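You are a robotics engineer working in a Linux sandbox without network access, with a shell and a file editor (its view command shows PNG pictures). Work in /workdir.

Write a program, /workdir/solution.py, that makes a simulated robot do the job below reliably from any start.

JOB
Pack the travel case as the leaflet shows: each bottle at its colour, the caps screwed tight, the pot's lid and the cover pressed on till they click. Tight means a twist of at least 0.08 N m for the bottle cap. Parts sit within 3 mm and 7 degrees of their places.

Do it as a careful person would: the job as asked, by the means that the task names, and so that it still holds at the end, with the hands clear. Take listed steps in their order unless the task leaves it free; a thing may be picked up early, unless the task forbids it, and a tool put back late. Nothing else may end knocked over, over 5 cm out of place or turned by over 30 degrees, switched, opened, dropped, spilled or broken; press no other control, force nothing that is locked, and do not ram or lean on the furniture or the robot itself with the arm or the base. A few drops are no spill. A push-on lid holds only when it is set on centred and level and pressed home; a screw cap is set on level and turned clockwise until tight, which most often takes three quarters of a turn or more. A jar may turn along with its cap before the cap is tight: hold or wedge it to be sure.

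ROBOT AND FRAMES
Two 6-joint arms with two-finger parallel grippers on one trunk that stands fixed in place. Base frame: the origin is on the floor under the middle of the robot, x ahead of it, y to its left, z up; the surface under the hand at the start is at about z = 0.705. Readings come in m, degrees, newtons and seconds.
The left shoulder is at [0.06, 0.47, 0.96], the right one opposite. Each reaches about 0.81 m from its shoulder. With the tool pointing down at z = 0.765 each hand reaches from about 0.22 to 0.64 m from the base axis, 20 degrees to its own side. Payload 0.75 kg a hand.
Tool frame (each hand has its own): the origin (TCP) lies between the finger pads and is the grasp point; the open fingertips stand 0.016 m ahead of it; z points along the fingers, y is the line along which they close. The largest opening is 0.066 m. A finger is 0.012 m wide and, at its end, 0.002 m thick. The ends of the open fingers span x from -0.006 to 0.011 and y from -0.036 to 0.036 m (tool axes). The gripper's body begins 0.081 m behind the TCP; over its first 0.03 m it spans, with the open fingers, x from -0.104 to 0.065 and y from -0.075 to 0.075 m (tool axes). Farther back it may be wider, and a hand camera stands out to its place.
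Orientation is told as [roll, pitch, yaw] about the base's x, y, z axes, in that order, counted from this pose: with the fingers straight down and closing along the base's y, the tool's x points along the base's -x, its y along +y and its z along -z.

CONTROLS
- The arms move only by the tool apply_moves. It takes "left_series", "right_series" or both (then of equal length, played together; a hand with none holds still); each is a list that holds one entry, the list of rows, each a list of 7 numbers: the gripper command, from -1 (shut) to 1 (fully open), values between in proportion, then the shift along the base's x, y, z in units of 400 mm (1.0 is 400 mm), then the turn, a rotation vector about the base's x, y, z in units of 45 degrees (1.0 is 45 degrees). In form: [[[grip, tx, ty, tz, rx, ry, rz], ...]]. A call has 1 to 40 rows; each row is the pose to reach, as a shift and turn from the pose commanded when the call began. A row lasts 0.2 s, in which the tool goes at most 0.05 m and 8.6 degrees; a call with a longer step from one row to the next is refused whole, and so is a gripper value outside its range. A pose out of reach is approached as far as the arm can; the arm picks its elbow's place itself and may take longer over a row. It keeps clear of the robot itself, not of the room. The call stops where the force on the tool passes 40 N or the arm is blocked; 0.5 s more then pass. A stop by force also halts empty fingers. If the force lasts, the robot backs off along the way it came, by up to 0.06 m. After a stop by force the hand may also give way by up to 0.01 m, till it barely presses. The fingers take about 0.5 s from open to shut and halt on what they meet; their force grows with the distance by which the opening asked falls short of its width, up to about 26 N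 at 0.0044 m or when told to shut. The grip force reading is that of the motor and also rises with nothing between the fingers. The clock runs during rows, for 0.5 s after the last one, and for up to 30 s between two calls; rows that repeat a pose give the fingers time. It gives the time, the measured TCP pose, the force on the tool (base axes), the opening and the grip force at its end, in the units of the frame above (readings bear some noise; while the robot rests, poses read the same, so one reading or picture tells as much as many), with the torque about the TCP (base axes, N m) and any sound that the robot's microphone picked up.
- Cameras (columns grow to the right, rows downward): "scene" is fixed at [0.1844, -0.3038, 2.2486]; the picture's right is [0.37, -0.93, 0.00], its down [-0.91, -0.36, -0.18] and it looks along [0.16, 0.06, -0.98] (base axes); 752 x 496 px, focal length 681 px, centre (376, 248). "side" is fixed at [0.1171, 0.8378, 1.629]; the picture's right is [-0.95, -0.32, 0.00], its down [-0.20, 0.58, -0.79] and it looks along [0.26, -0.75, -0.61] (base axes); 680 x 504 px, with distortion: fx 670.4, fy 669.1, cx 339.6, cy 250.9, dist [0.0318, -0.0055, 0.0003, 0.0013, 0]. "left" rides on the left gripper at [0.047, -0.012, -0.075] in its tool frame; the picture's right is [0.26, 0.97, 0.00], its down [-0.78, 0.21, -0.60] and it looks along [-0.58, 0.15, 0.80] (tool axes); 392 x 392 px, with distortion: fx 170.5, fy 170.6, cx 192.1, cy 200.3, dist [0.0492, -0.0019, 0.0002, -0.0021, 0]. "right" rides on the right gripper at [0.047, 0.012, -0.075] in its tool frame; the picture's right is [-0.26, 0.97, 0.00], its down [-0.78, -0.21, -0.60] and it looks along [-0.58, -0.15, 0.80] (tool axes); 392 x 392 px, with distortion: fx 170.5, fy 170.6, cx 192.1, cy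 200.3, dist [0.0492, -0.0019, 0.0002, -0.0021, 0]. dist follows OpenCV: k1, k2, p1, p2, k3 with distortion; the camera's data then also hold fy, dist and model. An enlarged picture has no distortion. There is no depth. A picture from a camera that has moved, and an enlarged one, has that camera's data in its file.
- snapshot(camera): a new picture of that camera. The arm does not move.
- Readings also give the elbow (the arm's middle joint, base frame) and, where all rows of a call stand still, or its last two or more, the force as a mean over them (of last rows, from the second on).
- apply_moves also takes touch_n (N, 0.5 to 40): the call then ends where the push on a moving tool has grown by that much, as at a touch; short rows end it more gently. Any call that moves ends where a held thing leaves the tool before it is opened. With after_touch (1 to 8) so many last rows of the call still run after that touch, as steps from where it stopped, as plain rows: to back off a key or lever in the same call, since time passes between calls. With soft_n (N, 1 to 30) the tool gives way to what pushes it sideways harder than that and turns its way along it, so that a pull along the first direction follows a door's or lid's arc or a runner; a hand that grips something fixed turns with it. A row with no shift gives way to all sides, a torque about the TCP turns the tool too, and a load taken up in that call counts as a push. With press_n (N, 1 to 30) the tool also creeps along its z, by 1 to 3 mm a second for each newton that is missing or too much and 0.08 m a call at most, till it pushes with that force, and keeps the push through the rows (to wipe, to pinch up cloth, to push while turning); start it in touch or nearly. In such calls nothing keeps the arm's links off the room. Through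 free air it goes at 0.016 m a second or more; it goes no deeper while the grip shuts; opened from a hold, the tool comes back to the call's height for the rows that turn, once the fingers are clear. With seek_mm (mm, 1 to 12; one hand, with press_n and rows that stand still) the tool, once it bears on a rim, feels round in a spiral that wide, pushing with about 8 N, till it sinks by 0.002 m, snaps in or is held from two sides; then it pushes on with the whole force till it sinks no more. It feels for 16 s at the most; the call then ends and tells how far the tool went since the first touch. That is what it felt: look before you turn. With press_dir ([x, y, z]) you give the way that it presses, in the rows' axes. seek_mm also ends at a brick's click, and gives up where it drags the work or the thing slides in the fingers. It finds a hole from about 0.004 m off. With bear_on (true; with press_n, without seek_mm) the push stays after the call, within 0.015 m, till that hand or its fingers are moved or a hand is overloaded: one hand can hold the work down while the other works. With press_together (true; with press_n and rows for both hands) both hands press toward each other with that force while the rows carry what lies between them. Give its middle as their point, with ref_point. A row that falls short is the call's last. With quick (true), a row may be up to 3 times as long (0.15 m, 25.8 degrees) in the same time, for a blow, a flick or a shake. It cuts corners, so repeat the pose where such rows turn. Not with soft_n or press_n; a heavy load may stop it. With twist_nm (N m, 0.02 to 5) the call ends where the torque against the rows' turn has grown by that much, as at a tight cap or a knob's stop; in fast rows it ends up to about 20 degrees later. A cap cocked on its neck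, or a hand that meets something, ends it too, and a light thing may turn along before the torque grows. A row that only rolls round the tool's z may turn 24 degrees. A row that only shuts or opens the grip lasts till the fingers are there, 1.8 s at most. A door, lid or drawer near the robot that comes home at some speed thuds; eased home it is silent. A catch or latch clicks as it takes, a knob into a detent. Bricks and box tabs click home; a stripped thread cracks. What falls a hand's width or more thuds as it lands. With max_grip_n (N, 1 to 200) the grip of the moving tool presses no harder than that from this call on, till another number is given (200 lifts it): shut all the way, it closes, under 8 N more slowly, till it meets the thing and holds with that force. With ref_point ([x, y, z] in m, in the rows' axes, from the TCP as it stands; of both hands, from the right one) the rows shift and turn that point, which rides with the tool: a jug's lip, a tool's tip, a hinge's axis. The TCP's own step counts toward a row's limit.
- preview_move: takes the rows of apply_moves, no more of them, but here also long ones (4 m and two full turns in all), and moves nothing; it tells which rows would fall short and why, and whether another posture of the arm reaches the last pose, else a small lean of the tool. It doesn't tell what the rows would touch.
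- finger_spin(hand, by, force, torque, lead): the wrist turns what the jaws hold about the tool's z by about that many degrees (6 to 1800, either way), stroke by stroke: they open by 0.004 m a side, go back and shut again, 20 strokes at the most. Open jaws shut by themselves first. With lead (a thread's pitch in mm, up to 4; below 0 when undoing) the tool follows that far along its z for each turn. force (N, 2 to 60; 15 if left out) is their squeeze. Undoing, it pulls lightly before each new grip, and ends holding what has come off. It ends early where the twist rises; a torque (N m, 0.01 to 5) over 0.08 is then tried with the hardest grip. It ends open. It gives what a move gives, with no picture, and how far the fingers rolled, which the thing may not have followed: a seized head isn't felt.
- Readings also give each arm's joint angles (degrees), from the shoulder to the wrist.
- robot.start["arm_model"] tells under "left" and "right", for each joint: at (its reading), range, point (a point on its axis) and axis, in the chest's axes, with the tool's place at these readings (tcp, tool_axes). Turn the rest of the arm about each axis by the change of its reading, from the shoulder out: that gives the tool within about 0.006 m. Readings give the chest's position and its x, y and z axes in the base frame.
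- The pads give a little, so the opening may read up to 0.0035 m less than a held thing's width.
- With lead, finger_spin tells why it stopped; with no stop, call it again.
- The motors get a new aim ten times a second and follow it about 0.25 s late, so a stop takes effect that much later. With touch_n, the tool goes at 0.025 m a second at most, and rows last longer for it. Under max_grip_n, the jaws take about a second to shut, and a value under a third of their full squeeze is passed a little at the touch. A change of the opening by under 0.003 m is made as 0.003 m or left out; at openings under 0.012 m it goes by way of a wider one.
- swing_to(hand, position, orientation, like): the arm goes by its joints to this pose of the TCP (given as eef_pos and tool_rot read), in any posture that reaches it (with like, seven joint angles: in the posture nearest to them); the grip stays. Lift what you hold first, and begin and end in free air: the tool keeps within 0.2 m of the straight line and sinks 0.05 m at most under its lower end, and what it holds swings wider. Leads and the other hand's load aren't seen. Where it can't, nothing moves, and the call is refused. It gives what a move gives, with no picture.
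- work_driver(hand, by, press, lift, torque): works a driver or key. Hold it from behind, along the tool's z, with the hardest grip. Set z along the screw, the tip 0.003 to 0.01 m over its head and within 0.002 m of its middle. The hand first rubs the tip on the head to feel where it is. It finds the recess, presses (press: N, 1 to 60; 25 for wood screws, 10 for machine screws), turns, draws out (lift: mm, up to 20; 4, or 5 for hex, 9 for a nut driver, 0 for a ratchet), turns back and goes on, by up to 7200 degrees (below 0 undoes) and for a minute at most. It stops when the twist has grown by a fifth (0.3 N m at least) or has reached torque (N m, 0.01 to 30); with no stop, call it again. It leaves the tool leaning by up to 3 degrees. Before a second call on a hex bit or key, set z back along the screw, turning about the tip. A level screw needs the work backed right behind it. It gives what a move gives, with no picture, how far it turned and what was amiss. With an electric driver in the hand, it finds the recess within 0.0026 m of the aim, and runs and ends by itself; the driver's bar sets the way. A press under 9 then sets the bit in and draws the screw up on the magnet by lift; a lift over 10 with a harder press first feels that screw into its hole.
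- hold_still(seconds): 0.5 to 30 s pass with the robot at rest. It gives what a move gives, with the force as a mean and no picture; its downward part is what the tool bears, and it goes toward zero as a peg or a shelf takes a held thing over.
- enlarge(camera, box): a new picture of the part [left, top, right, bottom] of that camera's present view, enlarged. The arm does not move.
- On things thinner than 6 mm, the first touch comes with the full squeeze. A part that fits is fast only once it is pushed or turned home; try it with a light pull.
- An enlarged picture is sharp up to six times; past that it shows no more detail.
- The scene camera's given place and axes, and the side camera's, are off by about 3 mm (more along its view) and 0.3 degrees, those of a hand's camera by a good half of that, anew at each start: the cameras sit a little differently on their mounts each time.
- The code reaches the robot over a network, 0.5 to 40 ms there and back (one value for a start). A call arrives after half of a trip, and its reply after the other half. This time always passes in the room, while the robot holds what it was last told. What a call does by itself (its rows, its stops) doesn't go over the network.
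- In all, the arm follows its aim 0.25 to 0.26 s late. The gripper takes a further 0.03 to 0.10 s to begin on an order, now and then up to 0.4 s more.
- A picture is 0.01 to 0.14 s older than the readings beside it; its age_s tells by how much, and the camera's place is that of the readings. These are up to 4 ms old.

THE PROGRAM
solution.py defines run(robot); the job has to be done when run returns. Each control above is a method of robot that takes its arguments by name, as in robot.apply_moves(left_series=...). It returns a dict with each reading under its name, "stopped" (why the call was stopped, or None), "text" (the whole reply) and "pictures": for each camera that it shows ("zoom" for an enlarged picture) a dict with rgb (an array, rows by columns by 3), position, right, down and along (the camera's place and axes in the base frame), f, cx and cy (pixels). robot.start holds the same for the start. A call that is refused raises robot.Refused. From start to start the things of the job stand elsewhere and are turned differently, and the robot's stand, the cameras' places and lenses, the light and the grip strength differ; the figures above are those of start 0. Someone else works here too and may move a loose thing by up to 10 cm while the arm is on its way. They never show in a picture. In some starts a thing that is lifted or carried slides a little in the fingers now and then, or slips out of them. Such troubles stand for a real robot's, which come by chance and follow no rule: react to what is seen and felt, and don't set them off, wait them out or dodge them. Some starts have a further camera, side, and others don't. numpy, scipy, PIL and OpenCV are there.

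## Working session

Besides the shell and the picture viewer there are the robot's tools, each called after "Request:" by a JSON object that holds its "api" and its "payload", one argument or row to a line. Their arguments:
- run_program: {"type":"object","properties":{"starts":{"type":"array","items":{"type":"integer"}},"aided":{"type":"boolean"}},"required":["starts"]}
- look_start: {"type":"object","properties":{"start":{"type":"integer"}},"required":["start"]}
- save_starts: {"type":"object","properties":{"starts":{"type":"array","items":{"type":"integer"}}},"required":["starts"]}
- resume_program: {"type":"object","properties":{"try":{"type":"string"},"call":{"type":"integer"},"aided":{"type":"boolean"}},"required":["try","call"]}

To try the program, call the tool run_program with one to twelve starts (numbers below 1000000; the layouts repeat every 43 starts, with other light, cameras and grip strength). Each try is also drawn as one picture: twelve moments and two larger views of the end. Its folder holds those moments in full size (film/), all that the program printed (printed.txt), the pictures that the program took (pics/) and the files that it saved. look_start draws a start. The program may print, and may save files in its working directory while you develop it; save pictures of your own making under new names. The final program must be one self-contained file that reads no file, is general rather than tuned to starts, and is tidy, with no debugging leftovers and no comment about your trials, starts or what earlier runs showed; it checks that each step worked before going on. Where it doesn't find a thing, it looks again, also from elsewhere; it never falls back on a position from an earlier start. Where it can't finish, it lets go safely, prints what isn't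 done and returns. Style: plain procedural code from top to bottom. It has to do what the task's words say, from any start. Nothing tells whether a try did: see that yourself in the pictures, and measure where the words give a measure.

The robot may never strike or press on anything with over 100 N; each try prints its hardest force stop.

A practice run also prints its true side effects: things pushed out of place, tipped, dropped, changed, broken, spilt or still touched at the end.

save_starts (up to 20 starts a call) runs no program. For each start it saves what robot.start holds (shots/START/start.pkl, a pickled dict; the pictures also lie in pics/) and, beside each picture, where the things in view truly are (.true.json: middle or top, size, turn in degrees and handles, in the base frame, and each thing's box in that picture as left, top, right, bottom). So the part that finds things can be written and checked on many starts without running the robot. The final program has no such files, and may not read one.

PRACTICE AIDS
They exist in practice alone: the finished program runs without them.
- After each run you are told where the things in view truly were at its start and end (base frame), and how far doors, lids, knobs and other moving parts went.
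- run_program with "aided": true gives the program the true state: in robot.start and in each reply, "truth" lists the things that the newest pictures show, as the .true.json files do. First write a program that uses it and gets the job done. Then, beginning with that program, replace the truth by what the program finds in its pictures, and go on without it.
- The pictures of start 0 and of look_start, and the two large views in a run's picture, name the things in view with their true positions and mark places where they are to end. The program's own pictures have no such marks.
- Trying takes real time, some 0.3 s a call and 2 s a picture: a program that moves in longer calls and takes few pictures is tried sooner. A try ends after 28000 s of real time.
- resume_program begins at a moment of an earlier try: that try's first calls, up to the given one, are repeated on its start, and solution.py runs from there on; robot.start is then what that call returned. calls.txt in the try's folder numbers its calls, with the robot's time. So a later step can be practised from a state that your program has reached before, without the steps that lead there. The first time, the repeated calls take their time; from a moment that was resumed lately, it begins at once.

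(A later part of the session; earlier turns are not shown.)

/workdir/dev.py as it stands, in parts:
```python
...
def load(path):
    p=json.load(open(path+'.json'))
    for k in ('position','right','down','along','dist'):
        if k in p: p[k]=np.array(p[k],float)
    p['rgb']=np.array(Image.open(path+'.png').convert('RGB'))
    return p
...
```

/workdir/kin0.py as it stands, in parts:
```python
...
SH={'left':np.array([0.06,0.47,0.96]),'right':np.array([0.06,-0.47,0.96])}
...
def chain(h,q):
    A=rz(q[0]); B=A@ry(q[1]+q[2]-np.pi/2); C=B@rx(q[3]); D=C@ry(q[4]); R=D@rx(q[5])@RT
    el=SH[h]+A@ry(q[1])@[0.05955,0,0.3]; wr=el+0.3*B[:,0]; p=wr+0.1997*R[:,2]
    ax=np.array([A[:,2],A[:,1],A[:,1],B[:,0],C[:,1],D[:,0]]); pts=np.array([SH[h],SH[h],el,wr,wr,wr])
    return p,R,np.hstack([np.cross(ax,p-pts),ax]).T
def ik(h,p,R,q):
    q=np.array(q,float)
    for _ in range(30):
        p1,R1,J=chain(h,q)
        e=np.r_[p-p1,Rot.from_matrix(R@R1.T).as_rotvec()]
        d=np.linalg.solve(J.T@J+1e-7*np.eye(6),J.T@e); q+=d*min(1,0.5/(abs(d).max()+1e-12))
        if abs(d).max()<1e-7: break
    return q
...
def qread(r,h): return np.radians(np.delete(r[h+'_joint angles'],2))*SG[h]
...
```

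View /workdir/tmp/a.png

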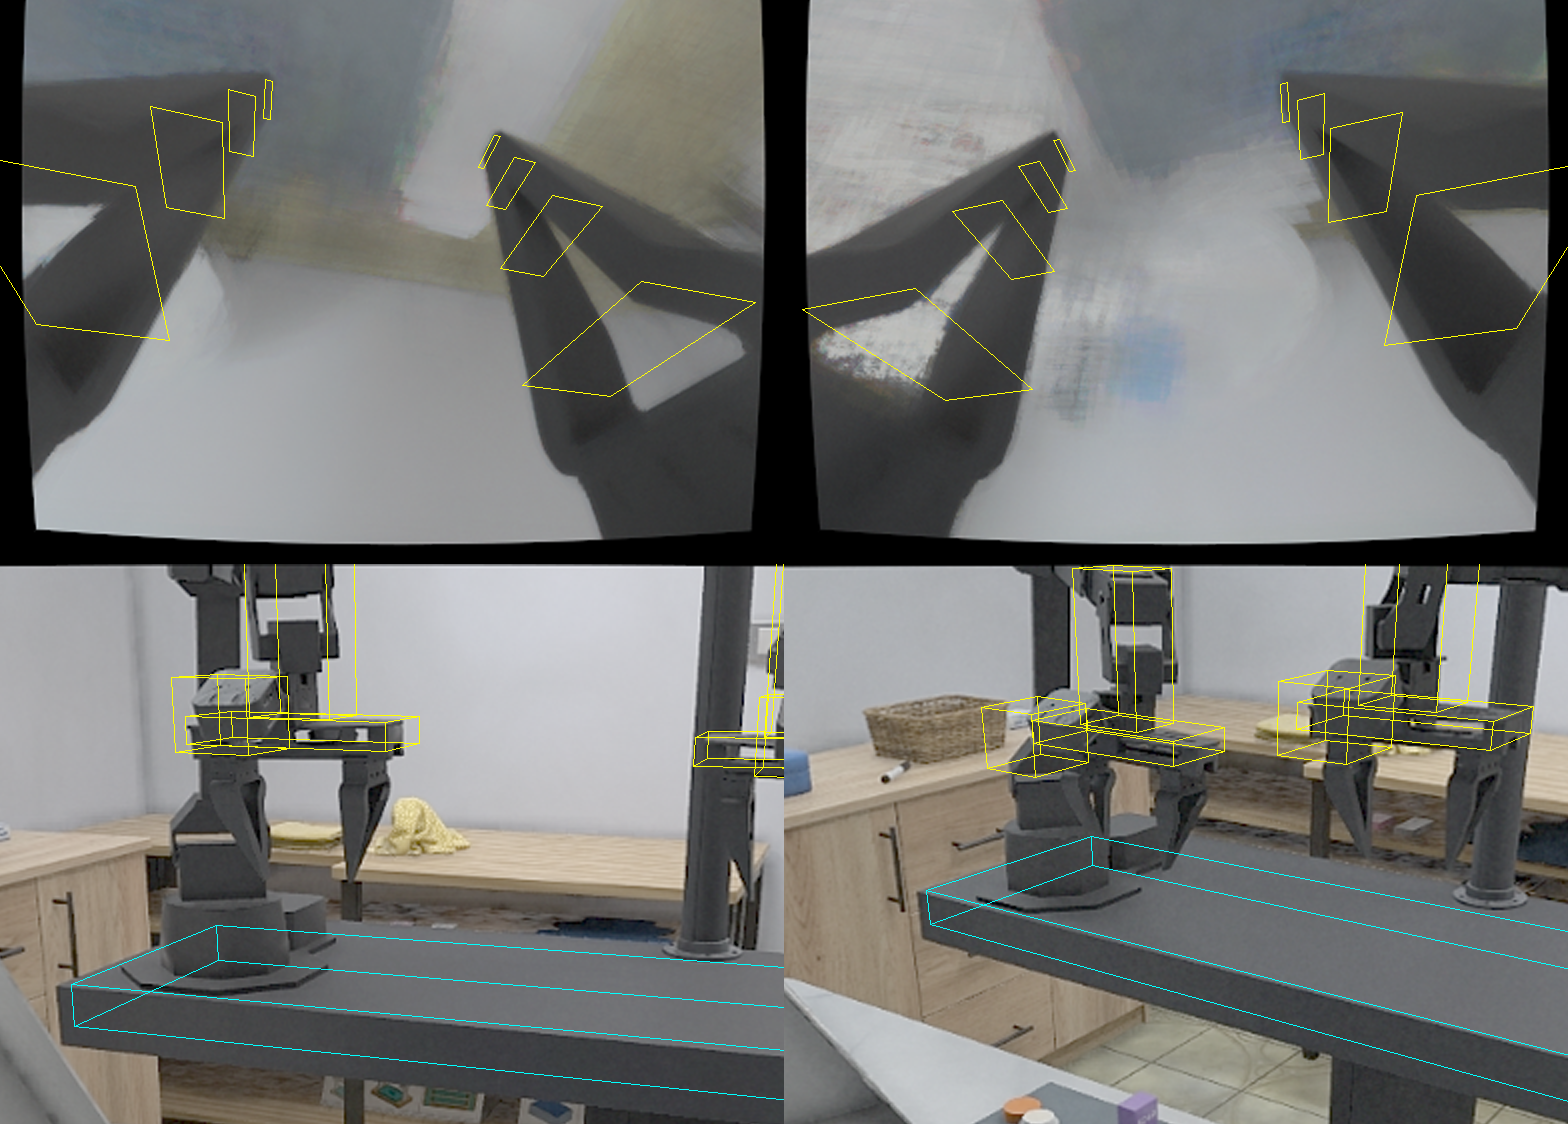

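```bash
cd /workdir && ls && cat kin0.py && cat vis0.py && cat dev.py
```

```text
an1.py
an2.py
an3.py
an4.py
an5.py
an6.py
col.py
dev.py
kin0.py
mont.py
pics
runs
shots
solution.py
start0
tab.py
tmp
vis0.py
import numpy as np, time, pickle
from scipy.spatial.transform import Rotation as Rot
DOWN=np.diag([-1.,1,-1])
SH={'left':np.array([0.06,0.47,0.96]),'right':np.array([0.06,-0.47,0.96])}
SG={'left':np.array([-1,1,1,-1,1,-1.]),'right':np.ones(6)}
RT=np.array([[0,0,1.],[0,1,0],[-1,0,0]])
def rx(a): c,s=np.cos(a),np.sin(a); return np.array([[1,0,0],[0,c,-s],[0,s,c]])
def ry(a): c,s=np.cos(a),np.sin(a); return np.array([[c,0,s],[0,1,0],[-s,0,c]])
def rz(a): c,s=np.cos(a),np.sin(a); return np.array([[c,-s,0],[s,c,0],[0,0,1]])
def chain(h,q):
    A=rz(q[0]); B=A@ry(q[1]+q[2]-np.pi/2); C=B@rx(q[3]); D=C@ry(q[4]); R=D@rx(q[5])@RT
    el=SH[h]+A@ry(q[1])@[0.05955,0,0.3]; wr=el+0.3*B[:,0]; p=wr+0.1997*R[:,2]
    ax=np.array([A[:,2],A[:,1],A[:,1],B[:,0],C[:,1],D[:,0]]); pts=np.array([SH[h],SH[h],el,wr,wr,wr])
    return p,R,np.hstack([np.cross(ax,p-pts),ax]).T
def ik(h,p,R,q):
    q=np.array(q,float)
    for _ in range(30):
        p1,R1,J=chain(h,q)
        e=np.r_[p-p1,Rot.from_matrix(R@R1.T).as_rotvec()]
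        d=np.linalg.solve(J.T@J+1e-7*np.eye(6),J.T@e); q+=d*min(1,0.5/(abs(d).max()+1e-12))
        if abs(d).max()<1e-7: break
    return q
def pose(r,h):
    return np.array(r[h+'_eef_pos']), Rot.from_euler('xyz',r[h+'_tool_rot'],degrees=True).as_matrix()@DOWN
def qread(r,h): return np.radians(np.delete(r[h+'_joint angles'],2))*SG[h]
class Arms:
    def __init__(s,robot):
        s.robot=robot; s.r=robot.start; s.cmd={h:pose(s.r,h) for h in SH}; s.g={h:1. for h in SH}; s.log=[]
    def go(s,tg,hold=0,step=0.035,astep=7,**kw):
        n=1
        for h,(p,R) in tg.items():
            n=max(n,np.ceil(np.linalg.norm(p-s.cmd[h][0])/step),np.ceil(np.degrees(Rot.from_matrix(R@s.cmd[h][1].T).magnitude())/astep))
        n=int(n)
        for h,(p,R) in tg.items():
            dp=p-s.cmd[h][0]; dr=Rot.from_matrix(R@s.cmd[h][1].T).as_rotvec(degrees=True)
            out=[[s.g[h]]+list(dp*(i+1)/n/0.4)+list(dr*(i+1)/n/45) for i in range(n)]
            kw[h+'_series']=[out+[out[-1]]*hold]; s.cmd[h]=(np.array(p),np.array(R))
        s.r=s.robot.apply_moves(**kw)
        if s.r['stopped']: print('STOP',s.r['stopped'])
        s.log.append(({k:v for k,v in s.r.items() if k!='pictures'},dict(s.cmd)))
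        return s.r
import numpy as np, cv2
from scipy.spatial.transform import Rotation as Rot
from kin0 import *
HUES={'blue':(125,24,0.30),'pink':(20,20,0.25),'purple':(66,18,0.22),'yellow':(-82,13,0.55),'orange':(-50,14,0.5),'green':(-148,24,0.35)}
def turn(v): return Rot.from_rotvec(v).as_matrix()
def view_of(pic):
    img=pic['rgb'].astype(np.float32); f=pic['f']
    if 'dist' in pic:
        K=np.array([[f,0,pic['cx']],[0,pic['fy'],pic['cy']],[0,0,1]]); K2=K.copy(); K2[1,1]=f
        m=cv2.initUndistortRectifyMap(K,np.array(pic['dist']),None,K2,img.shape[1::-1],cv2.CV_32FC1)
        img=cv2.remap(img,*m,cv2.INTER_CUBIC,borderMode=cv2.BORDER_CONSTANT)
    R=Rot.from_matrix(np.array([pic['right'],pic['down'],pic['along']]).T).as_matrix()
    return dict(img=np.clip(img,0,255),f=f,c=np.array([pic['cx'],pic['cy']])-PIX,p=np.array(pic['position']),R=R)
PIX=0.5
def project(v,X):
    d=(X-v['p'])@v['R']; z=np.maximum(d[...,2:],1e-3)
    return v['c']+v['f']*d[...,:2]/z
def sample(img,uv):
    uv=uv.astype(np.float32); s=uv.shape[:-1]; uv=uv.reshape(-1,s[-1],2)
    return cv2.remap(img,uv[...,0],uv[...,1],cv2.INTER_LINEAR).reshape(s+img.shape[2:])
def likeness(c,kind,level=60):
    l=np.log(c+4); u=l[...,0]-l[...,1]; w=l[...,2]-l[...,1]; sat=np.hypot(u,w); g=c[...,1]/level
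    if kind in HUES:
        h,wd,s=HUES[kind]; d=(np.degrees(np.arctan2(w,u))-h+180)%360-180
        return np.exp(-(d/wd/1.3)**4)*np.clip((sat/s-0.65)/0.6,0,1)
    if kind=='white': return np.clip((g-1.25)/0.6,0,1)*np.clip((0.35-sat)/0.1,0,1)
    if kind=='board': return np.clip((1.6-g)/0.3,0,1)*np.clip((0.4-sat)/0.1,0,1)*np.clip((g-0.45)/0.15,0,1)
def hull(v,V):
    uv=project(v,V); k=cv2.convexHull(uv.astype(np.float32),returnPoints=False)[:,0]
    return V[k],uv[k]
def rim(v,V,gap=4):
    H,uv=hull(v,V); H=np.vstack([H,H[:1]]); uv=np.vstack([uv,uv[:1]]); d=np.diff(uv,axis=0); L=np.linalg.norm(d,axis=1); s=np.r_[0,np.cumsum(L)]
    t=np.linspace(0,s[-1],int(np.clip(s[-1]/gap,24,200)),endpoint=False); i=np.searchsorted(s,t,'right')-1; w=((t-s[i])/L[i])[:,None]
    return H[i]*(1-w)+H[i+1]*w, np.c_[d[i,1],-d[i,0]]/L[i,None]
def normals(v,P,T):
    d=project(v,P+T*1e-4)-project(v,P); d/=np.linalg.norm(d,axis=1,keepdims=True)+1e-12
    return np.c_[-d[:,1],d[:,0]]
def rect_edges(c,a,b,z,gap):
    P=[];T=[]
    K=np.array([[-a,-b],[a,-b],[a,b],[-a,b],[-a,-b]])+c
    for i in range(4):
        d=K[i+1]-K[i]; L=np.linalg.norm(d); n=max(1,int(L/gap))
        for t in (np.arange(n)+0.5)/n: P.append(np.r_[K[i]+t*d,z]); T.append(np.r_[d/L,0])
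    return np.array(P),np.array(T)
def ring(r,z,n=40):
    a=np.arange(n)*2*np.pi/n; return np.c_[r*np.cos(a),r*np.sin(a),np.full(n,z)]
def box(a,b,z0,z1): return np.array([[x,y,z] for x in (-a,a) for y in (-b,b) for z in (z0,z1)])
def edges(v,P,N,kind,reach,mask=None):
    uv=project(v,P); h,w=v['img'].shape[:2]; s=np.arange(-reach-3,reach+3.01,0.5)
    ok=((P-v['p'])@v['R'][:,2]>0.02)&(uv>3).all(1)&(uv<[w-4,h-4]).all(1)
    if mask is not None and ok.any(): ok[ok]=sample(mask,uv[ok][None])[0]==0
    if not ok.any(): return np.zeros((0,3)),np.zeros((0,2)),np.zeros((0,2)),0
    P,N,uv=P[ok],N[ok],uv[ok]; T=N[:,::-1]*[1,-1]
    C=sum(sample(v['img'],(uv+k*T)[:,None]+s[:,None]*N[:,None]) for k in (-1,0,1))/3
    I=(C[:,:-12]+C[:,1:-11]+C[:,2:-10]+C[:,3:-9])/4; O=(C[:,12:]+C[:,11:-1]+C[:,10:-2]+C[:,9:-3])/4
    G=np.linalg.norm(C[:,8:-4]-C[:,4:-8],axis=2)/(np.linalg.norm(I+O,axis=2)/2+20)
    peak=np.ones(G.shape,bool); peak[:,1:]&=G[:,1:]>=G[:,:-1]; peak[:,:-1]&=G[:,:-1]>=G[:,1:]; peak[:,[0,-1]]=False
    lv=v.get('level',60)
    S=peak*G/(G+0.1)*(G>0.04)*np.clip(likeness(I,kind,lv)-0.8*likeness(O,kind,lv),0,1)*np.exp(-0.5*(s[6:-6]/reach)**2)
    j=S.argmax(1); n=np.arange(len(j)); good=S[n,j]>0.08; j=np.clip(j,1,G.shape[1]-2)
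    a,b,c=G[n,j-1],G[n,j],G[n,j+1]; off=s[6:-6][j]+0.25*np.clip((a-c)/(a-2*b+c-1e-9),-1,1)
    return P[good],N[good],(uv+off[:,None]*N)[good],len(P)
def slope(v,P,N):
    d=(P-v['p'])@v['R']; g=np.c_[N,-(N*d[:,:2]).sum(1)/d[:,2]]*v['f']/d[:,2:]
    return g@v['R'].T
def thing_edges(v,t,reach,mask=None):
    R,p=t['R'],t['p']; out=[]
    if t['name']=='board':
        P,T=rect_edges([0,0],0.26,0.16,0.0,0.008); P=P@R.T+p; T=T@R.T
        P[:,2]-=0.006*(((v['p']-P)*np.cross(T,[0,0,1])).sum(1)>0)
        out.append(edges(v,P,normals(v,P,T),'board',reach,mask))
    elif t['name']=='case':
        for x,col in ((-0.079,'pink'),(-0.041,'yellow'),(-0.003,'green')):
            for y in (-0.0214,0.0214):
                P,T=rect_edges([x,y],0.014,0.00225,0.030,0.003); P=P@R.T+p
                out.append(edges(v,P,normals(v,P,T@R.T),col,reach,mask))
        out.append(edges(v,*rim(v,np.vstack([box(.104,.028,0,0.02),box(.1002,.0243,0.02,0.03)])@R.T+p),'blue',reach,mask))
    else:
        out.append(edges(v,*rim(v,t['V']@R.T+p),t['kind'],reach,mask))
    return [np.vstack([o[i] for o in out]) for i in range(3)]+[sum(o[3] for o in out)]
def robust(J,r,H0,b0,scale):
    x=np.zeros(J.shape[1])
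    for k in (4,2,1,1,1):
        w=1/(1+((r-J@x)/(scale*k))**2)**2/0.5**2
        H=J.T@(J*w[:,None])+H0; x=np.linalg.solve(H,J.T@(w*r)+b0)
    return x,H,(abs(r-J@x)<1).sum()
def fit_thing(views,t,sig,reaches=(10,5,3,2)):
    for reach in reaches:
        J=[];r=[];n=0
        for v in views:
            P,N,U,k=thing_edges(v,t,reach); g=slope(v,P,N); n+=k
            J.append(np.c_[g,np.cross(P-t['p'],g)]); r.append(((U-project(v,P))*N).sum(1))
        x,H,m=robust(np.vstack(J),np.hstack(r),np.diag(1/np.array(sig)**2),0,reach/3)
        t['p']=t['p']+x[:3]; t['R']=turn(x[3:])@t['R']
    return m,n
def finger_mask(v,p,R,width=0.066):
    m=np.zeros(v['img'].shape[:2],np.uint8)
    for sg in (1,-1):
        V=np.array([[x*a,sg*(width/2+y),z] for z,x,th in ((0.02,0.008,0.005),(-0.03,0.02,0.03),(-0.06,0.028,0.05)) for a in (1,-1) for y in (-0.004,th)])
        cv2.fillConvexPoly(m,hull(v,V@R.T+p)[1].astype(np.int32),1)
    return m
def fit_view(v,things,pivot,mask,reaches=(8,5,3,2)):
    tot=np.zeros(6); H0=np.diag(1/np.array([.02]*3+[.1]*3)**2)
    for reach in reaches:
        E=[thing_edges(v,t,reach,mask) for t in things]; P,N,U=[np.vstack([e[i] for e in E]) for i in range(3)]; g=slope(v,P,N)
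        x,H,m=robust(-np.c_[g,np.cross(P-pivot,g)],((U-project(v,P))*N).sum(1),H0,-H0@tot,reach/3); tot+=x
        v['p']=pivot+x[:3]+turn(x[3:])@(v['p']-pivot); v['R']=turn(x[3:])@v['R']; pivot=pivot+x[:3]
    return m,sum(e[3] for e in E),H,U
def coarse(v,things,pivot,mask):
    pts=[]
    for t in things:
        if t['name']=='board':
            P,T=rect_edges([0,0],0.26,0.16,0.0,0.02); n=np.cross(T,[0,0,1])
            pts+= [((P-n*0.008)@t['R'].T+t['p'],'board',1),((P+n*0.008)@t['R'].T+t['p'],'white',1)]
        elif t['name']=='case': pts.append((rect_edges([0,0],0.1,0.022,0.025,0.01)[0]@t['R'].T+t['p'],'blue',1))
        else: pts.append(((t['V'][::8]*[.5,.5,1])@t['R'].T+t['p'],t['kind'],1))
    maps={k:cv2.GaussianBlur(likeness(v['img'],k,v.get('level',60)).astype(np.float32),(0,0),2.5) for k in {q[1] for q in pts}}
    for k in maps: maps[k]=np.where(mask>0,0,maps[k]-0.4).astype(np.float32)
    a=np.radians(np.arange(-7.5,7.6,1.5)); Rs=Rot.from_rotvec(np.stack(np.meshgrid(a,a,a),-1).reshape(-1,3)).as_matrix()
    S=sum(sample(maps[k],project(v,(P-pivot)@Rs+pivot)).sum(1) for P,k,w in pts)
    Rb=Rs[S.argmax()]; v['p']=pivot+Rb@(v['p']-pivot); v['R']=Rb@v['R']
def level(v,board,mask=None):
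    X=np.stack(np.meshgrid(np.linspace(-.23,.23,24),np.linspace(-.13,.13,14),[0]),-1).reshape(-1,3)@board['R'].T+board['p']
    uv=project(v,X); h,w=v['img'].shape[:2]; ok=(uv>2).all(1)&(uv<[w-3,h-3]).all(1)
    if mask is not None: ok&=sample(mask,uv[None])[0]==0
    if ok.sum()>5: v['level']=np.median(sample(v['img'],uv[ok][None])[0,:,1])
import json,numpy as np,cv2
from PIL import Image
def load(path):
    p=json.load(open(path+'.json'))
    for k in ('position','right','down','along','dist'):
        if k in p: p[k]=np.array(p[k],float)
    p['rgb']=np.array(Image.open(path+'.png').convert('RGB'))
    return p
def proj(p,X):
    d=np.asarray(X,float)-p['position']
    x=d@p['right'];y=d@p['down'];z=d@p['along']
    x=x/z;y=y/z
    if 'dist' in p:
        k1,k2,p1,p2,k3=p['dist']; r=x*x+y*y; s=1+r*(k1+r*(k2+r*k3))
        x,y=x*s+2*p1*x*y+p2*(r+2*x*x),y*s+p1*(r+2*y*y)+2*p2*x*y
    return np.stack([p['cx']+p['f']*x,p['cy']+p.get('fy',p['f'])*y],-1)
def rect(p,c,yaw,z,L,W,res=0.00015):
    u=np.arange(-L/2,L/2,res); v=np.arange(W/2,-W/2,-res)
    U,V=np.meshgrid(u,v); a=np.radians(yaw)
    X=np.stack([c[0]+U*np.cos(a)-V*np.sin(a),c[1]+U*np.sin(a)+V*np.cos(a),U*0+z],-1)
    uv=proj(p,X).astype(np.float32)
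    return cv2.remap(p['rgb'],uv[...,0],uv[...,1],cv2.INTER_CUBIC)
def save(im,n): Image.fromarray(im).save('/workdir/tmp/'+n+'.png')
```

```bash
cd /workdir && cat solution.py && cat shots/5/pics/000_scene.true.json | head -150
```

```text
import numpy as np, time, pickle
from scipy.spatial.transform import Rotation as Rot
DOWN=np.diag([-1.,1,-1])
SH={'left':np.array([0.06,0.47,0.96]),'right':np.array([0.06,-0.47,0.96])}
SG={'left':np.array([-1,1,1,-1,1,-1.]),'right':np.ones(6)}
RT=np.array([[0,0,1.],[0,1,0],[-1,0,0]])
def rx(a): c,s=np.cos(a),np.sin(a); return np.array([[1,0,0],[0,c,-s],[0,s,c]])
def ry(a): c,s=np.cos(a),np.sin(a); return np.array([[c,0,s],[0,1,0],[-s,0,c]])
def rz(a): c,s=np.cos(a),np.sin(a); return np.array([[c,-s,0],[s,c,0],[0,0,1]])
def chain(h,q):
    A=rz(q[0]); B=A@ry(q[1]+q[2]-np.pi/2); C=B@rx(q[3]); D=C@ry(q[4]); R=D@rx(q[5])@RT
    el=SH[h]+A@ry(q[1])@[0.05955,0,0.3]; wr=el+0.3*B[:,0]; p=wr+0.1997*R[:,2]
    ax=np.array([A[:,2],A[:,1],A[:,1],B[:,0],C[:,1],D[:,0]]); pts=np.array([SH[h],SH[h],el,wr,wr,wr])
    return p,R,np.hstack([np.cross(ax,p-pts),ax]).T
def ik(h,p,R,q):
    q=np.array(q,float)
    for _ in range(30):
        p1,R1,J=chain(h,q)
        e=np.r_[p-p1,Rot.from_matrix(R@R1.T).as_rotvec()]
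        d=np.linalg.solve(J.T@J+1e-7*np.eye(6),J.T@e); q+=d*min(1,0.5/(abs(d).max()+1e-12))
        if abs(d).max()<1e-7: break
    return q
def pose(r,h):
    return np.array(r[h+'_eef_pos']), Rot.from_euler('xyz',r[h+'_tool_rot'],degrees=True).as_matrix()@DOWN
def qread(r,h): return np.radians(np.delete(r[h+'_joint angles'],2))*SG[h]
class Arms:
    def __init__(s,robot):
        s.robot=robot; s.r=robot.start; s.cmd={h:pose(s.r,h) for h in SH}; s.g={h:1. for h in SH}; s.log=[]
    def go(s,tg,hold=0,step=0.035,astep=7,**kw):
        n=1
        for h,(p,R) in tg.items():
            n=max(n,np.ceil(np.linalg.norm(p-s.cmd[h][0])/step),np.ceil(np.degrees(Rot.from_matrix(R@s.cmd[h][1].T).magnitude())/astep))
        n=int(n)
        for h,(p,R) in tg.items():
            dp=p-s.cmd[h][0]; dr=Rot.from_matrix(R@s.cmd[h][1].T).as_rotvec(degrees=True)
            out=[[s.g[h]]+list(dp*(i+1)/n/0.4)+list(dr*(i+1)/n/45) for i in range(n)]
            kw[h+'_series']=[out+[out[-1]]*hold]; s.cmd[h]=(np.array(p),np.array(R))
        s.r=s.robot.apply_moves(**kw)
        if s.r['stopped']: print('STOP',s.r['stopped'])
        s.log.append(({k:v for k,v in s.r.items() if k!='pictures'},dict(s.cmd)))
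        return s.r
def run(robot):
    a=Arms(robot); data={}
    a.go({'left':(np.array([0.2,0.3,1.2]),DOWN),'right':(np.array([0.2,-0.4,1.2]),DOWN)})
    pic=robot.snapshot(camera='side')['pictures']['side']
    for t in robot.snapshot(camera='scene')['truth']:
        if any(k in t['name'] for k in ('wipe','board','leaf')): continue
        for off in ([0] if t['size'][0]<0.1 else [-0.08,0,0.08]):
            y=np.radians(t['yaw']); d=np.array(t['centre'])+off*np.array([np.cos(y),np.sin(y),0])-pic['position']
            u=pic['cx']+pic['f']*(d@pic['right'])/(d@pic['along']); v=pic['cy']+pic['f']*(d@pic['down'])/(d@pic['along'])
            try: data[t['name'],tuple(t['centre']),off]=(t,robot.enlarge(camera='side',box=[int(u-56),int(v-42),int(u+56),int(v+42)])['pictures']['zoom'])
            except robot.Refused as e: print(e)
    pickle.dump(data,open('data.pkl','wb'))
{"time_s": 0.0, "things": [{"name": "travel case", "centre": [0.409, 0.054, 0.726], "size": [0.208, 0.056, 0.03], "yaw": -92.0, "tilt": 0, "foot_top_z": [0.711, 0.741], "box": [417, 304, 502, 334]}, {"name": "pink travel bottle", "centre": [0.472, 0.282, 0.75], "size": [0.032, 0.032, 0.078], "yaw": -65.0, "tilt": 0, "foot_top_z": [0.711, 0.789], "box": [551, 340, 574, 356]}, {"name": "yellow travel bottle", "centre": [0.509, 0.203, 0.75], "size": [0.032, 0.032, 0.078], "yaw": 26.0, "tilt": 0, "foot_top_z": [0.711, 0.789], "box": [515, 358, 536, 373]}, {"name": "green travel bottle", "centre": [0.364, 0.224, 0.75], "size": [0.032, 0.032, 0.078], "yaw": 73.0, "tilt": 0, "foot_top_z": [0.711, 0.789], "box": [523, 288, 544, 306]}, {"name": "travel cream pot", "centre": [0.268, 0.024, 0.729], "size": [0.038, 0.038, 0.036], "yaw": -130.0, "tilt": 0, "foot_top_z": [0.711, 0.746], "box": [431, 244, 448, 254]},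 {"name": "guest soap", "centre": [0.346, -0.175, 0.739], "size": [0.022, 0.036, 0.056], "yaw": -120.0, "tilt": 0, "foot_top_z": [0.711, 0.767], "box": [338, 278, 355, 299]}, {"name": "bottle cap", "centre": [0.273, 0.078, 0.72], "size": [0.025, 0.025, 0.018], "yaw": 1.0, "tilt": 0, "foot_top_z": [0.711, 0.729], "box": [456, 250, 469, 263]}, {"name": "bottle cap", "centre": [0.298, 0.202, 0.72], "size": [0.025, 0.025, 0.018], "yaw": 61.0, "tilt": 0, "foot_top_z": [0.711, 0.729], "box": [513, 262, 526, 274]}, {"name": "bottle cap", "centre": [0.273, 0.26, 0.72], "size": [0.025, 0.025, 0.018], "yaw": 27.0, "tilt": 0, "foot_top_z": [0.711, 0.729], "box": [539, 250, 552, 263]}, {"name": "pot lid", "centre": [0.267, -0.145, 0.717], "size": [0.038, 0.038, 0.013], "yaw": 42.0, "tilt": 0, "foot_top_z": [0.711, 0.724], "box": [352, 245, 368, 262]}, {"name": "clear case cover", "centre": [0.517, -0.085, 0.759], "size": [0.208, 0.056, 0.096], "yaw": -92.0, "tilt": 0, "foot_top_z": [0.711, 0.807], "box": [338, 353, 441, 385]}, {"name": "travel kit board", "centre": [0.404, 0.055, 0.708], "size": [0.52, 0.32, 0.006], "yaw": -92.0, "tilt": 0, "foot_top_z": [0.705, 0.711], "box": [330, 240, 573, 397]}, {"name": "travel case leaflet", "centre": [0.392, -0.458, 0.838], "size": [0.42, 0.193, 0.265], "yaw": -110.0, "tilt": 0, "foot_top_z": [0.705, 0.97], "box": [66, 238, 323, 387]}]}
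```

```bash
cd /workdir && ls tmp shots/5/pics runs runs/00* | head -150
```

```text
runs:
002_start0
004_start0
005_start0
005_start5
006_start0
006_start14
006_start16
006_start6
007_start23
007_start29

runs/002_start0:
calls.txt
film
film.png
pics
printed.txt
solution.py

runs/004_start0:
calls.txt
film
film.png
pics
printed.txt
solution.py

runs/005_start0:
calls.txt
film
film.png
log.pkl
pics
printed.txt
solution.py

runs/005_start5:
calls.txt
film
film.png
log.pkl
pics
printed.txt
solution.py

runs/006_start0:
calls.txt
data.pkl
film
film.png
pics
printed.txt
solution.py

runs/006_start14:
calls.txt
data.pkl
film
film.png
pics
printed.txt
solution.py

runs/006_start16:
calls.txt
data.pkl
film
film.png
pics
printed.txt
solution.py

runs/006_start6:
calls.txt
data.pkl
film
film.png
pics
printed.txt
solution.py

runs/007_start23:
calls.txt
data.pkl
film
film.png
pics
printed.txt
solution.py

runs/007_start29:
calls.txt
data.pkl
film
film.png
pics
printed.txt
solution.py

shots/5/pics:
000_left.json
000_left.png
000_left.true.json
000_right.json
000_right.png
000_right.true.json
000_scene.json
000_scene.png
000_scene.true.json
000_side.json
000_side.png
000_side.true.json

tmp:
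a.png
a23.png
a29.png
b23.png
b29.png
err.pkl
m0.png
m1.png
```

View /workdir/shots/5/pics/000_scene.png

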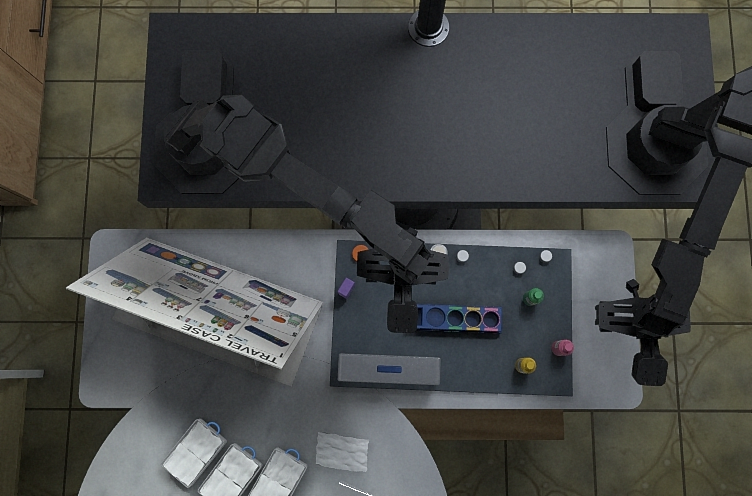

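View /workdir/start0/pics/000_side.png

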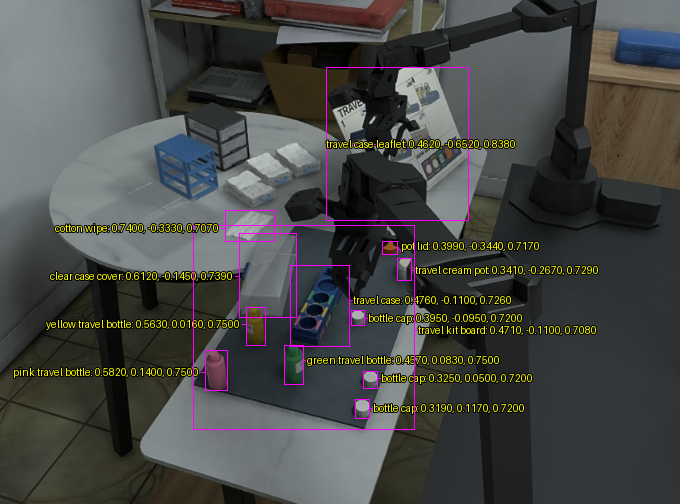

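```bash
cd /workdir && cat runs/006_start0/solution.py | sed -n '40,80p'; cat an6.py | head -70; head -c 1500 runs/005_start5/printed.txt
```

```text
        s.log.append(({k:v for k,v in s.r.items() if k!='pictures'},dict(s.cmd)))
        return s.r
def jmove(a,h,p,R):
    qr=qread(a.r,h); q0=ik(h,*a.cmd[h],qr)
    d=p-SH[h]; az=np.arctan2(d[1],d[0]); yaw=np.arctan2(-R[1,0],-R[0,0])
    q1=ik(h,p,R,[az,0.4,1.3,0,1.4,az-yaw])
    for n in range(1,41):
        P=[chain(h,q0+(q1-q0)*i/n)[:2] for i in range(n+1)]
        if all(np.linalg.norm(P[i][0]-P[i+1][0])<0.048 and Rot.from_matrix(P[i][1]@P[i+1][1].T).magnitude()<0.145 for i in range(n)): break
    out=[[a.g[h]]+list((pp-P[0][0])/0.4)+list(Rot.from_matrix(RR@P[0][1].T).as_rotvec(degrees=True)/45) for pp,RR in P[1:]]
    a.r=a.robot.apply_moves(**{h+'_series':[out+[out[-1]]]}); a.cmd[h]=P[-1]
    if a.r['stopped']: print(a.r['stopped'])
def run(robot):
    a=Arms(robot); rng=np.random.default_rng(1); data=[]
    park={'left':np.array([0.33,0.5,1.08]),'right':np.array([0.27,-0.45,1.13])}
    a.go({h:(park[h],DOWN) for h in SH})
    pic=robot.snapshot(camera='scene')['pictures']['scene']; data.append(('scene',pic))
    B=np.array([t for t in robot.start['truth'] if 'board' in t['name']][0]['centre'])
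    for dy in (-0.14,0.14):
      for dx in (-0.09,0.09):
        d=B+[dx,dy,0]-pic['position']; u=pic['cx']+pic['f']*(d@pic['right'])/(d@pic['along']); v=pic['cy']+pic['f']*(d@pic['down'])/(d@pic['along'])
        data.append(('zoom',robot.enlarge(camera='scene',box=[int(u-110),int(v-72),int(u+110),int(v+72)])['pictures']['zoom']))
    for h,sg in (('left',1),('right',-1)):
        k=0
        while k<22:
            p=np.array([rng.uniform(0.28,0.52),B[1]+sg*rng.uniform(-0.02,0.22 if sg>0 else 0.12),rng.uniform(0.87,0.98)])
            if np.linalg.norm((p-SH[h])[:2])>0.57: continue
            yaw=np.radians(rng.uniform(-70,70)-sg*20); t=np.radians(rng.normal(0,12,2))*(k%3==2)
            jmove(a,h,p,rx(t[0])@ry(t[1])@rz(yaw)@DOWN); k+=1
            data.append((h,robot.snapshot(camera=h)['pictures'][h],{k:v for k,v in a.r.items() if k!='pictures'},a.cmd[h]))
        jmove(a,h,np.array([0.33,sg*0.22,1.1]),DOWN); jmove(a,h,park[h],DOWN)
    pickle.dump(data,open('data.pkl','wb'))
from vis0 import *
from dev import save
from scipy.optimize import least_squares
np.set_printoptions(precision=2,suppress=True,linewidth=190)
# finger silhouette lines, fitted over all starts with a free mount shift each
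V=[]
for s in range(30):
    st=pickle.load(open(f'shots/{s}/start.pkl','rb'))
    for h in SH:
        v=view_of(st['pictures'][h]); p,R=pose(st,h); v['p']=R.T@(v['p']-p); v['R']=R.T@v['R']; v['h']=h; V.append(v)
for h in SH:
    W=[v for v in V if v['h']==h]; print(h,np.mean([v['p'] for v in W],0)*1000, Rot.from_matrix(np.mean([v['R'] for v in W],0)).as_rotvec(degrees=True), np.std([v['p'] for v in W],0)*1000)
ims=[]
for h in SH:
    m=np.median([v['img'] for v in V if v['h']==h],0); im=cv2.resize((255*(m/255)**0.5).astype(np.uint8),None,fx=2,fy=2,interpolation=cv2.INTER_CUBIC)
    v=[v for v in V if v['h']==h][0]
    for sg in (1,-1):
      for z,x,th in ((0.016,0.006,0.002),(0,0.0085,0.006),(-0.02,0.012,0.012),(-0.045,0.017,0.02)):
        P=np.array([[x,sg*0.033,z],[-x,sg*0.033,z],[-x,sg*(0.033+th),z],[x,sg*(0.033+th),z]])
        cv2.polylines(im,[(project(v,P)*2+.5).round().astype(np.int32)],True,(255,255,0),1)
    ims.append(im[220:])
a=np.hstack(ims); ims=[]
for s in (29,22):
    st=pickle.load(open(f'shots/{s}/start.pkl','rb')); v=view_of(st['pictures']['side']); im=cv2.resize((255*(v['img']/255)**0.5).astype(np.uint8),None,fx=2,fy=2,interpolation=cv2.INTER_CUBIC)
    def drawbox(B,col):
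        uv=(project(v,B)*2).astype(int)
        for i in range(8):
            for k in (1,2,4):
                if i&k==0: cv2.line(im,tuple(map(int,uv[i])),tuple(map(int,uv[i+k])),col,1)
    for h in SH:
        p,R=pose(st,h)
        for c,a1,b1,z0,z1 in (([0,0,0],.035,.075,-.10,-.081),([-.11,0,0],.03,.025,-.13,-.085),([0,0,0],.025,.03,-.22,-.1)): drawbox((box(a1,b1,z0,z1)+c)@R.T+p,(255,255,0))
    drawbox(box(0.16,0.6,0.785,0.83),(0,255,255))
    ims.append(im[:560,250:250+784])
save(np.vstack([a,np.hstack(ims)]),'a')
```

```bash
cd /workdir && cat > an7.py <<'E'
from kin0 import *
from scipy.optimize import least_squares
np.set_printoptions(precision=2,suppress=True,linewidth=190)
for s in (0,6,14,16):
  D=pickle.load(open(f'runs/006_start{s}/data.pkl','rb'))
  for h in SH:
    E=[d for d in D if d[0]==h]
    Q=np.array([qread(d[2],h) for d in E]); C=np.array([ik(h,*d[3],q) for d,q in zip(E,Q)])
    S=np.sign(np.diff(Q,axis=0)); big=abs(np.diff(Q,axis=0))>0.03; Q=Q[1:]; X=np.degrees(C[1:]-Q)
    F=np.array([chain(h,q)[2].T@np.r_[d[2][h+'_wrist_force'],d[2][h+'_moment']] for d,q in zip(E[1:],Q)])
    out=[]
    for j in range(6):
        re=0.306*np.sin(Q[:,1]+0.196); rf=0.3*np.sin(Q[:,1]+Q[:,2])
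        A=np.c_[S[:,j],np.ones(len(Q))] if j!=1 else np.c_[S[:,j],np.ones(len(Q)),re-0.13]
        m=big[:,j]; c=np.linalg.lstsq(A[m],X[m,j],rcond=None)[0]; c2=np.linalg.lstsq(A[m],F[m,j],rcond=None)[0]
        out.append('%s~%.2f|%.2f,%.2f'%(c,np.std(X[m,j]-A[m]@c),c2[0],c2[1]))
    print(s,h,*out)
E
python3 an7.py
```

```text
0 left [ 0.25 -0.06]~0.30|-0.24,0.05 [ 1.14  0.09 -6.72]~0.40|0.33,-1.26 [ 0.18 -0.17]~0.72|-3.42,0.29 [0.4  0.29]~0.95|-0.04,-0.01 [ 0.01 -0.28]~0.58|2.16,0.40 [ 0.   -0.13]~0.42|-0.02,-0.00
0 right [0.19 0.25]~0.32|-0.23,0.04 [ 1.09 -0.32 -5.  ]~0.21|0.52,0.30 [ 0.38 -0.09]~0.31|-3.61,0.49 [ 0.07 -0.37]~0.67|-0.07,0.02 [ 0.25 -0.24]~0.37|1.33,-0.50 [-0.07  0.33]~0.51|-0.02,-0.00
6 left [ 0.16 -0.13]~0.33|-0.12,-0.10 [ 1.15 -0.06 -0.82]~0.41|1.34,2.55 [ 0.31 -0.86]~1.01|-3.56,-0.34 [0.36 0.08]~0.97|-0.04,0.01 [-0.06  0.1 ]~0.76|1.57,-1.07 [-0.08 -0.13]~0.41|-0.02,0.00
6 right [0.22 0.08]~0.36|-0.21,-0.04 [ 0.96 -0.3  -5.79]~0.27|0.59,0.90 [ 0.53 -0.19]~0.33|-3.24,0.58 [0.12 0.04]~0.74|-0.05,0.00 [ 0.42 -0.18]~0.31|0.55,0.15 [-0.01  0.14]~0.59|-0.02,0.00
14 left [ 0.1  -0.08]~0.33|-0.23,-0.15 [ 1.31 -0.15 -1.47]~0.48|0.78,0.75 [ 0.61 -0.72]~0.84|-3.19,-0.30 [-0.33  0.12]~0.76|0.03,0.02 [0.31 0.05]~0.64|1.57,0.14 [ 0.13 -0.15]~0.43|-0.02,-0.00
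14 right [ 0.04 -0.99]~1.64|0.01,-0.02 [  2.36   2.42 -38.65]~3.26|0.65,0.72 [-0.08  0.17]~5.86|-3.06,-0.07 [-1.4   3.57]~4.29|-0.03,-0.01 [0.25 1.71]~5.10|1.97,0.19 [ 0.53 -9.14]~11.72|-0.01,0.01
16 left [ 0.03 -0.15]~0.33|-0.13,0.14 [  1.27   0.07 -10.13]~0.82|0.68,-0.23 [0.53 0.47]~1.31|-3.51,0.42 [-0.56  0.12]~0.54|-0.04,0.04 [ 0.37 -0.24]~0.75|1.76,0.45 [ 0.04 -0.23]~0.37|-0.01,0.01
16 right [ 0.04 -0.08]~0.24|-0.24,0.05 [ 1.2  -0.   -2.89]~0.36|0.55,0.10 [ 0.29 -0.42]~0.80|-3.43,0.10 [-0.24 -0.11]~0.61|-0.01,-0.03 [ 0.25 -0.06]~0.53|2.02,0.33 [0.14 0.1 ]~0.22|-0.01,-0.00
```

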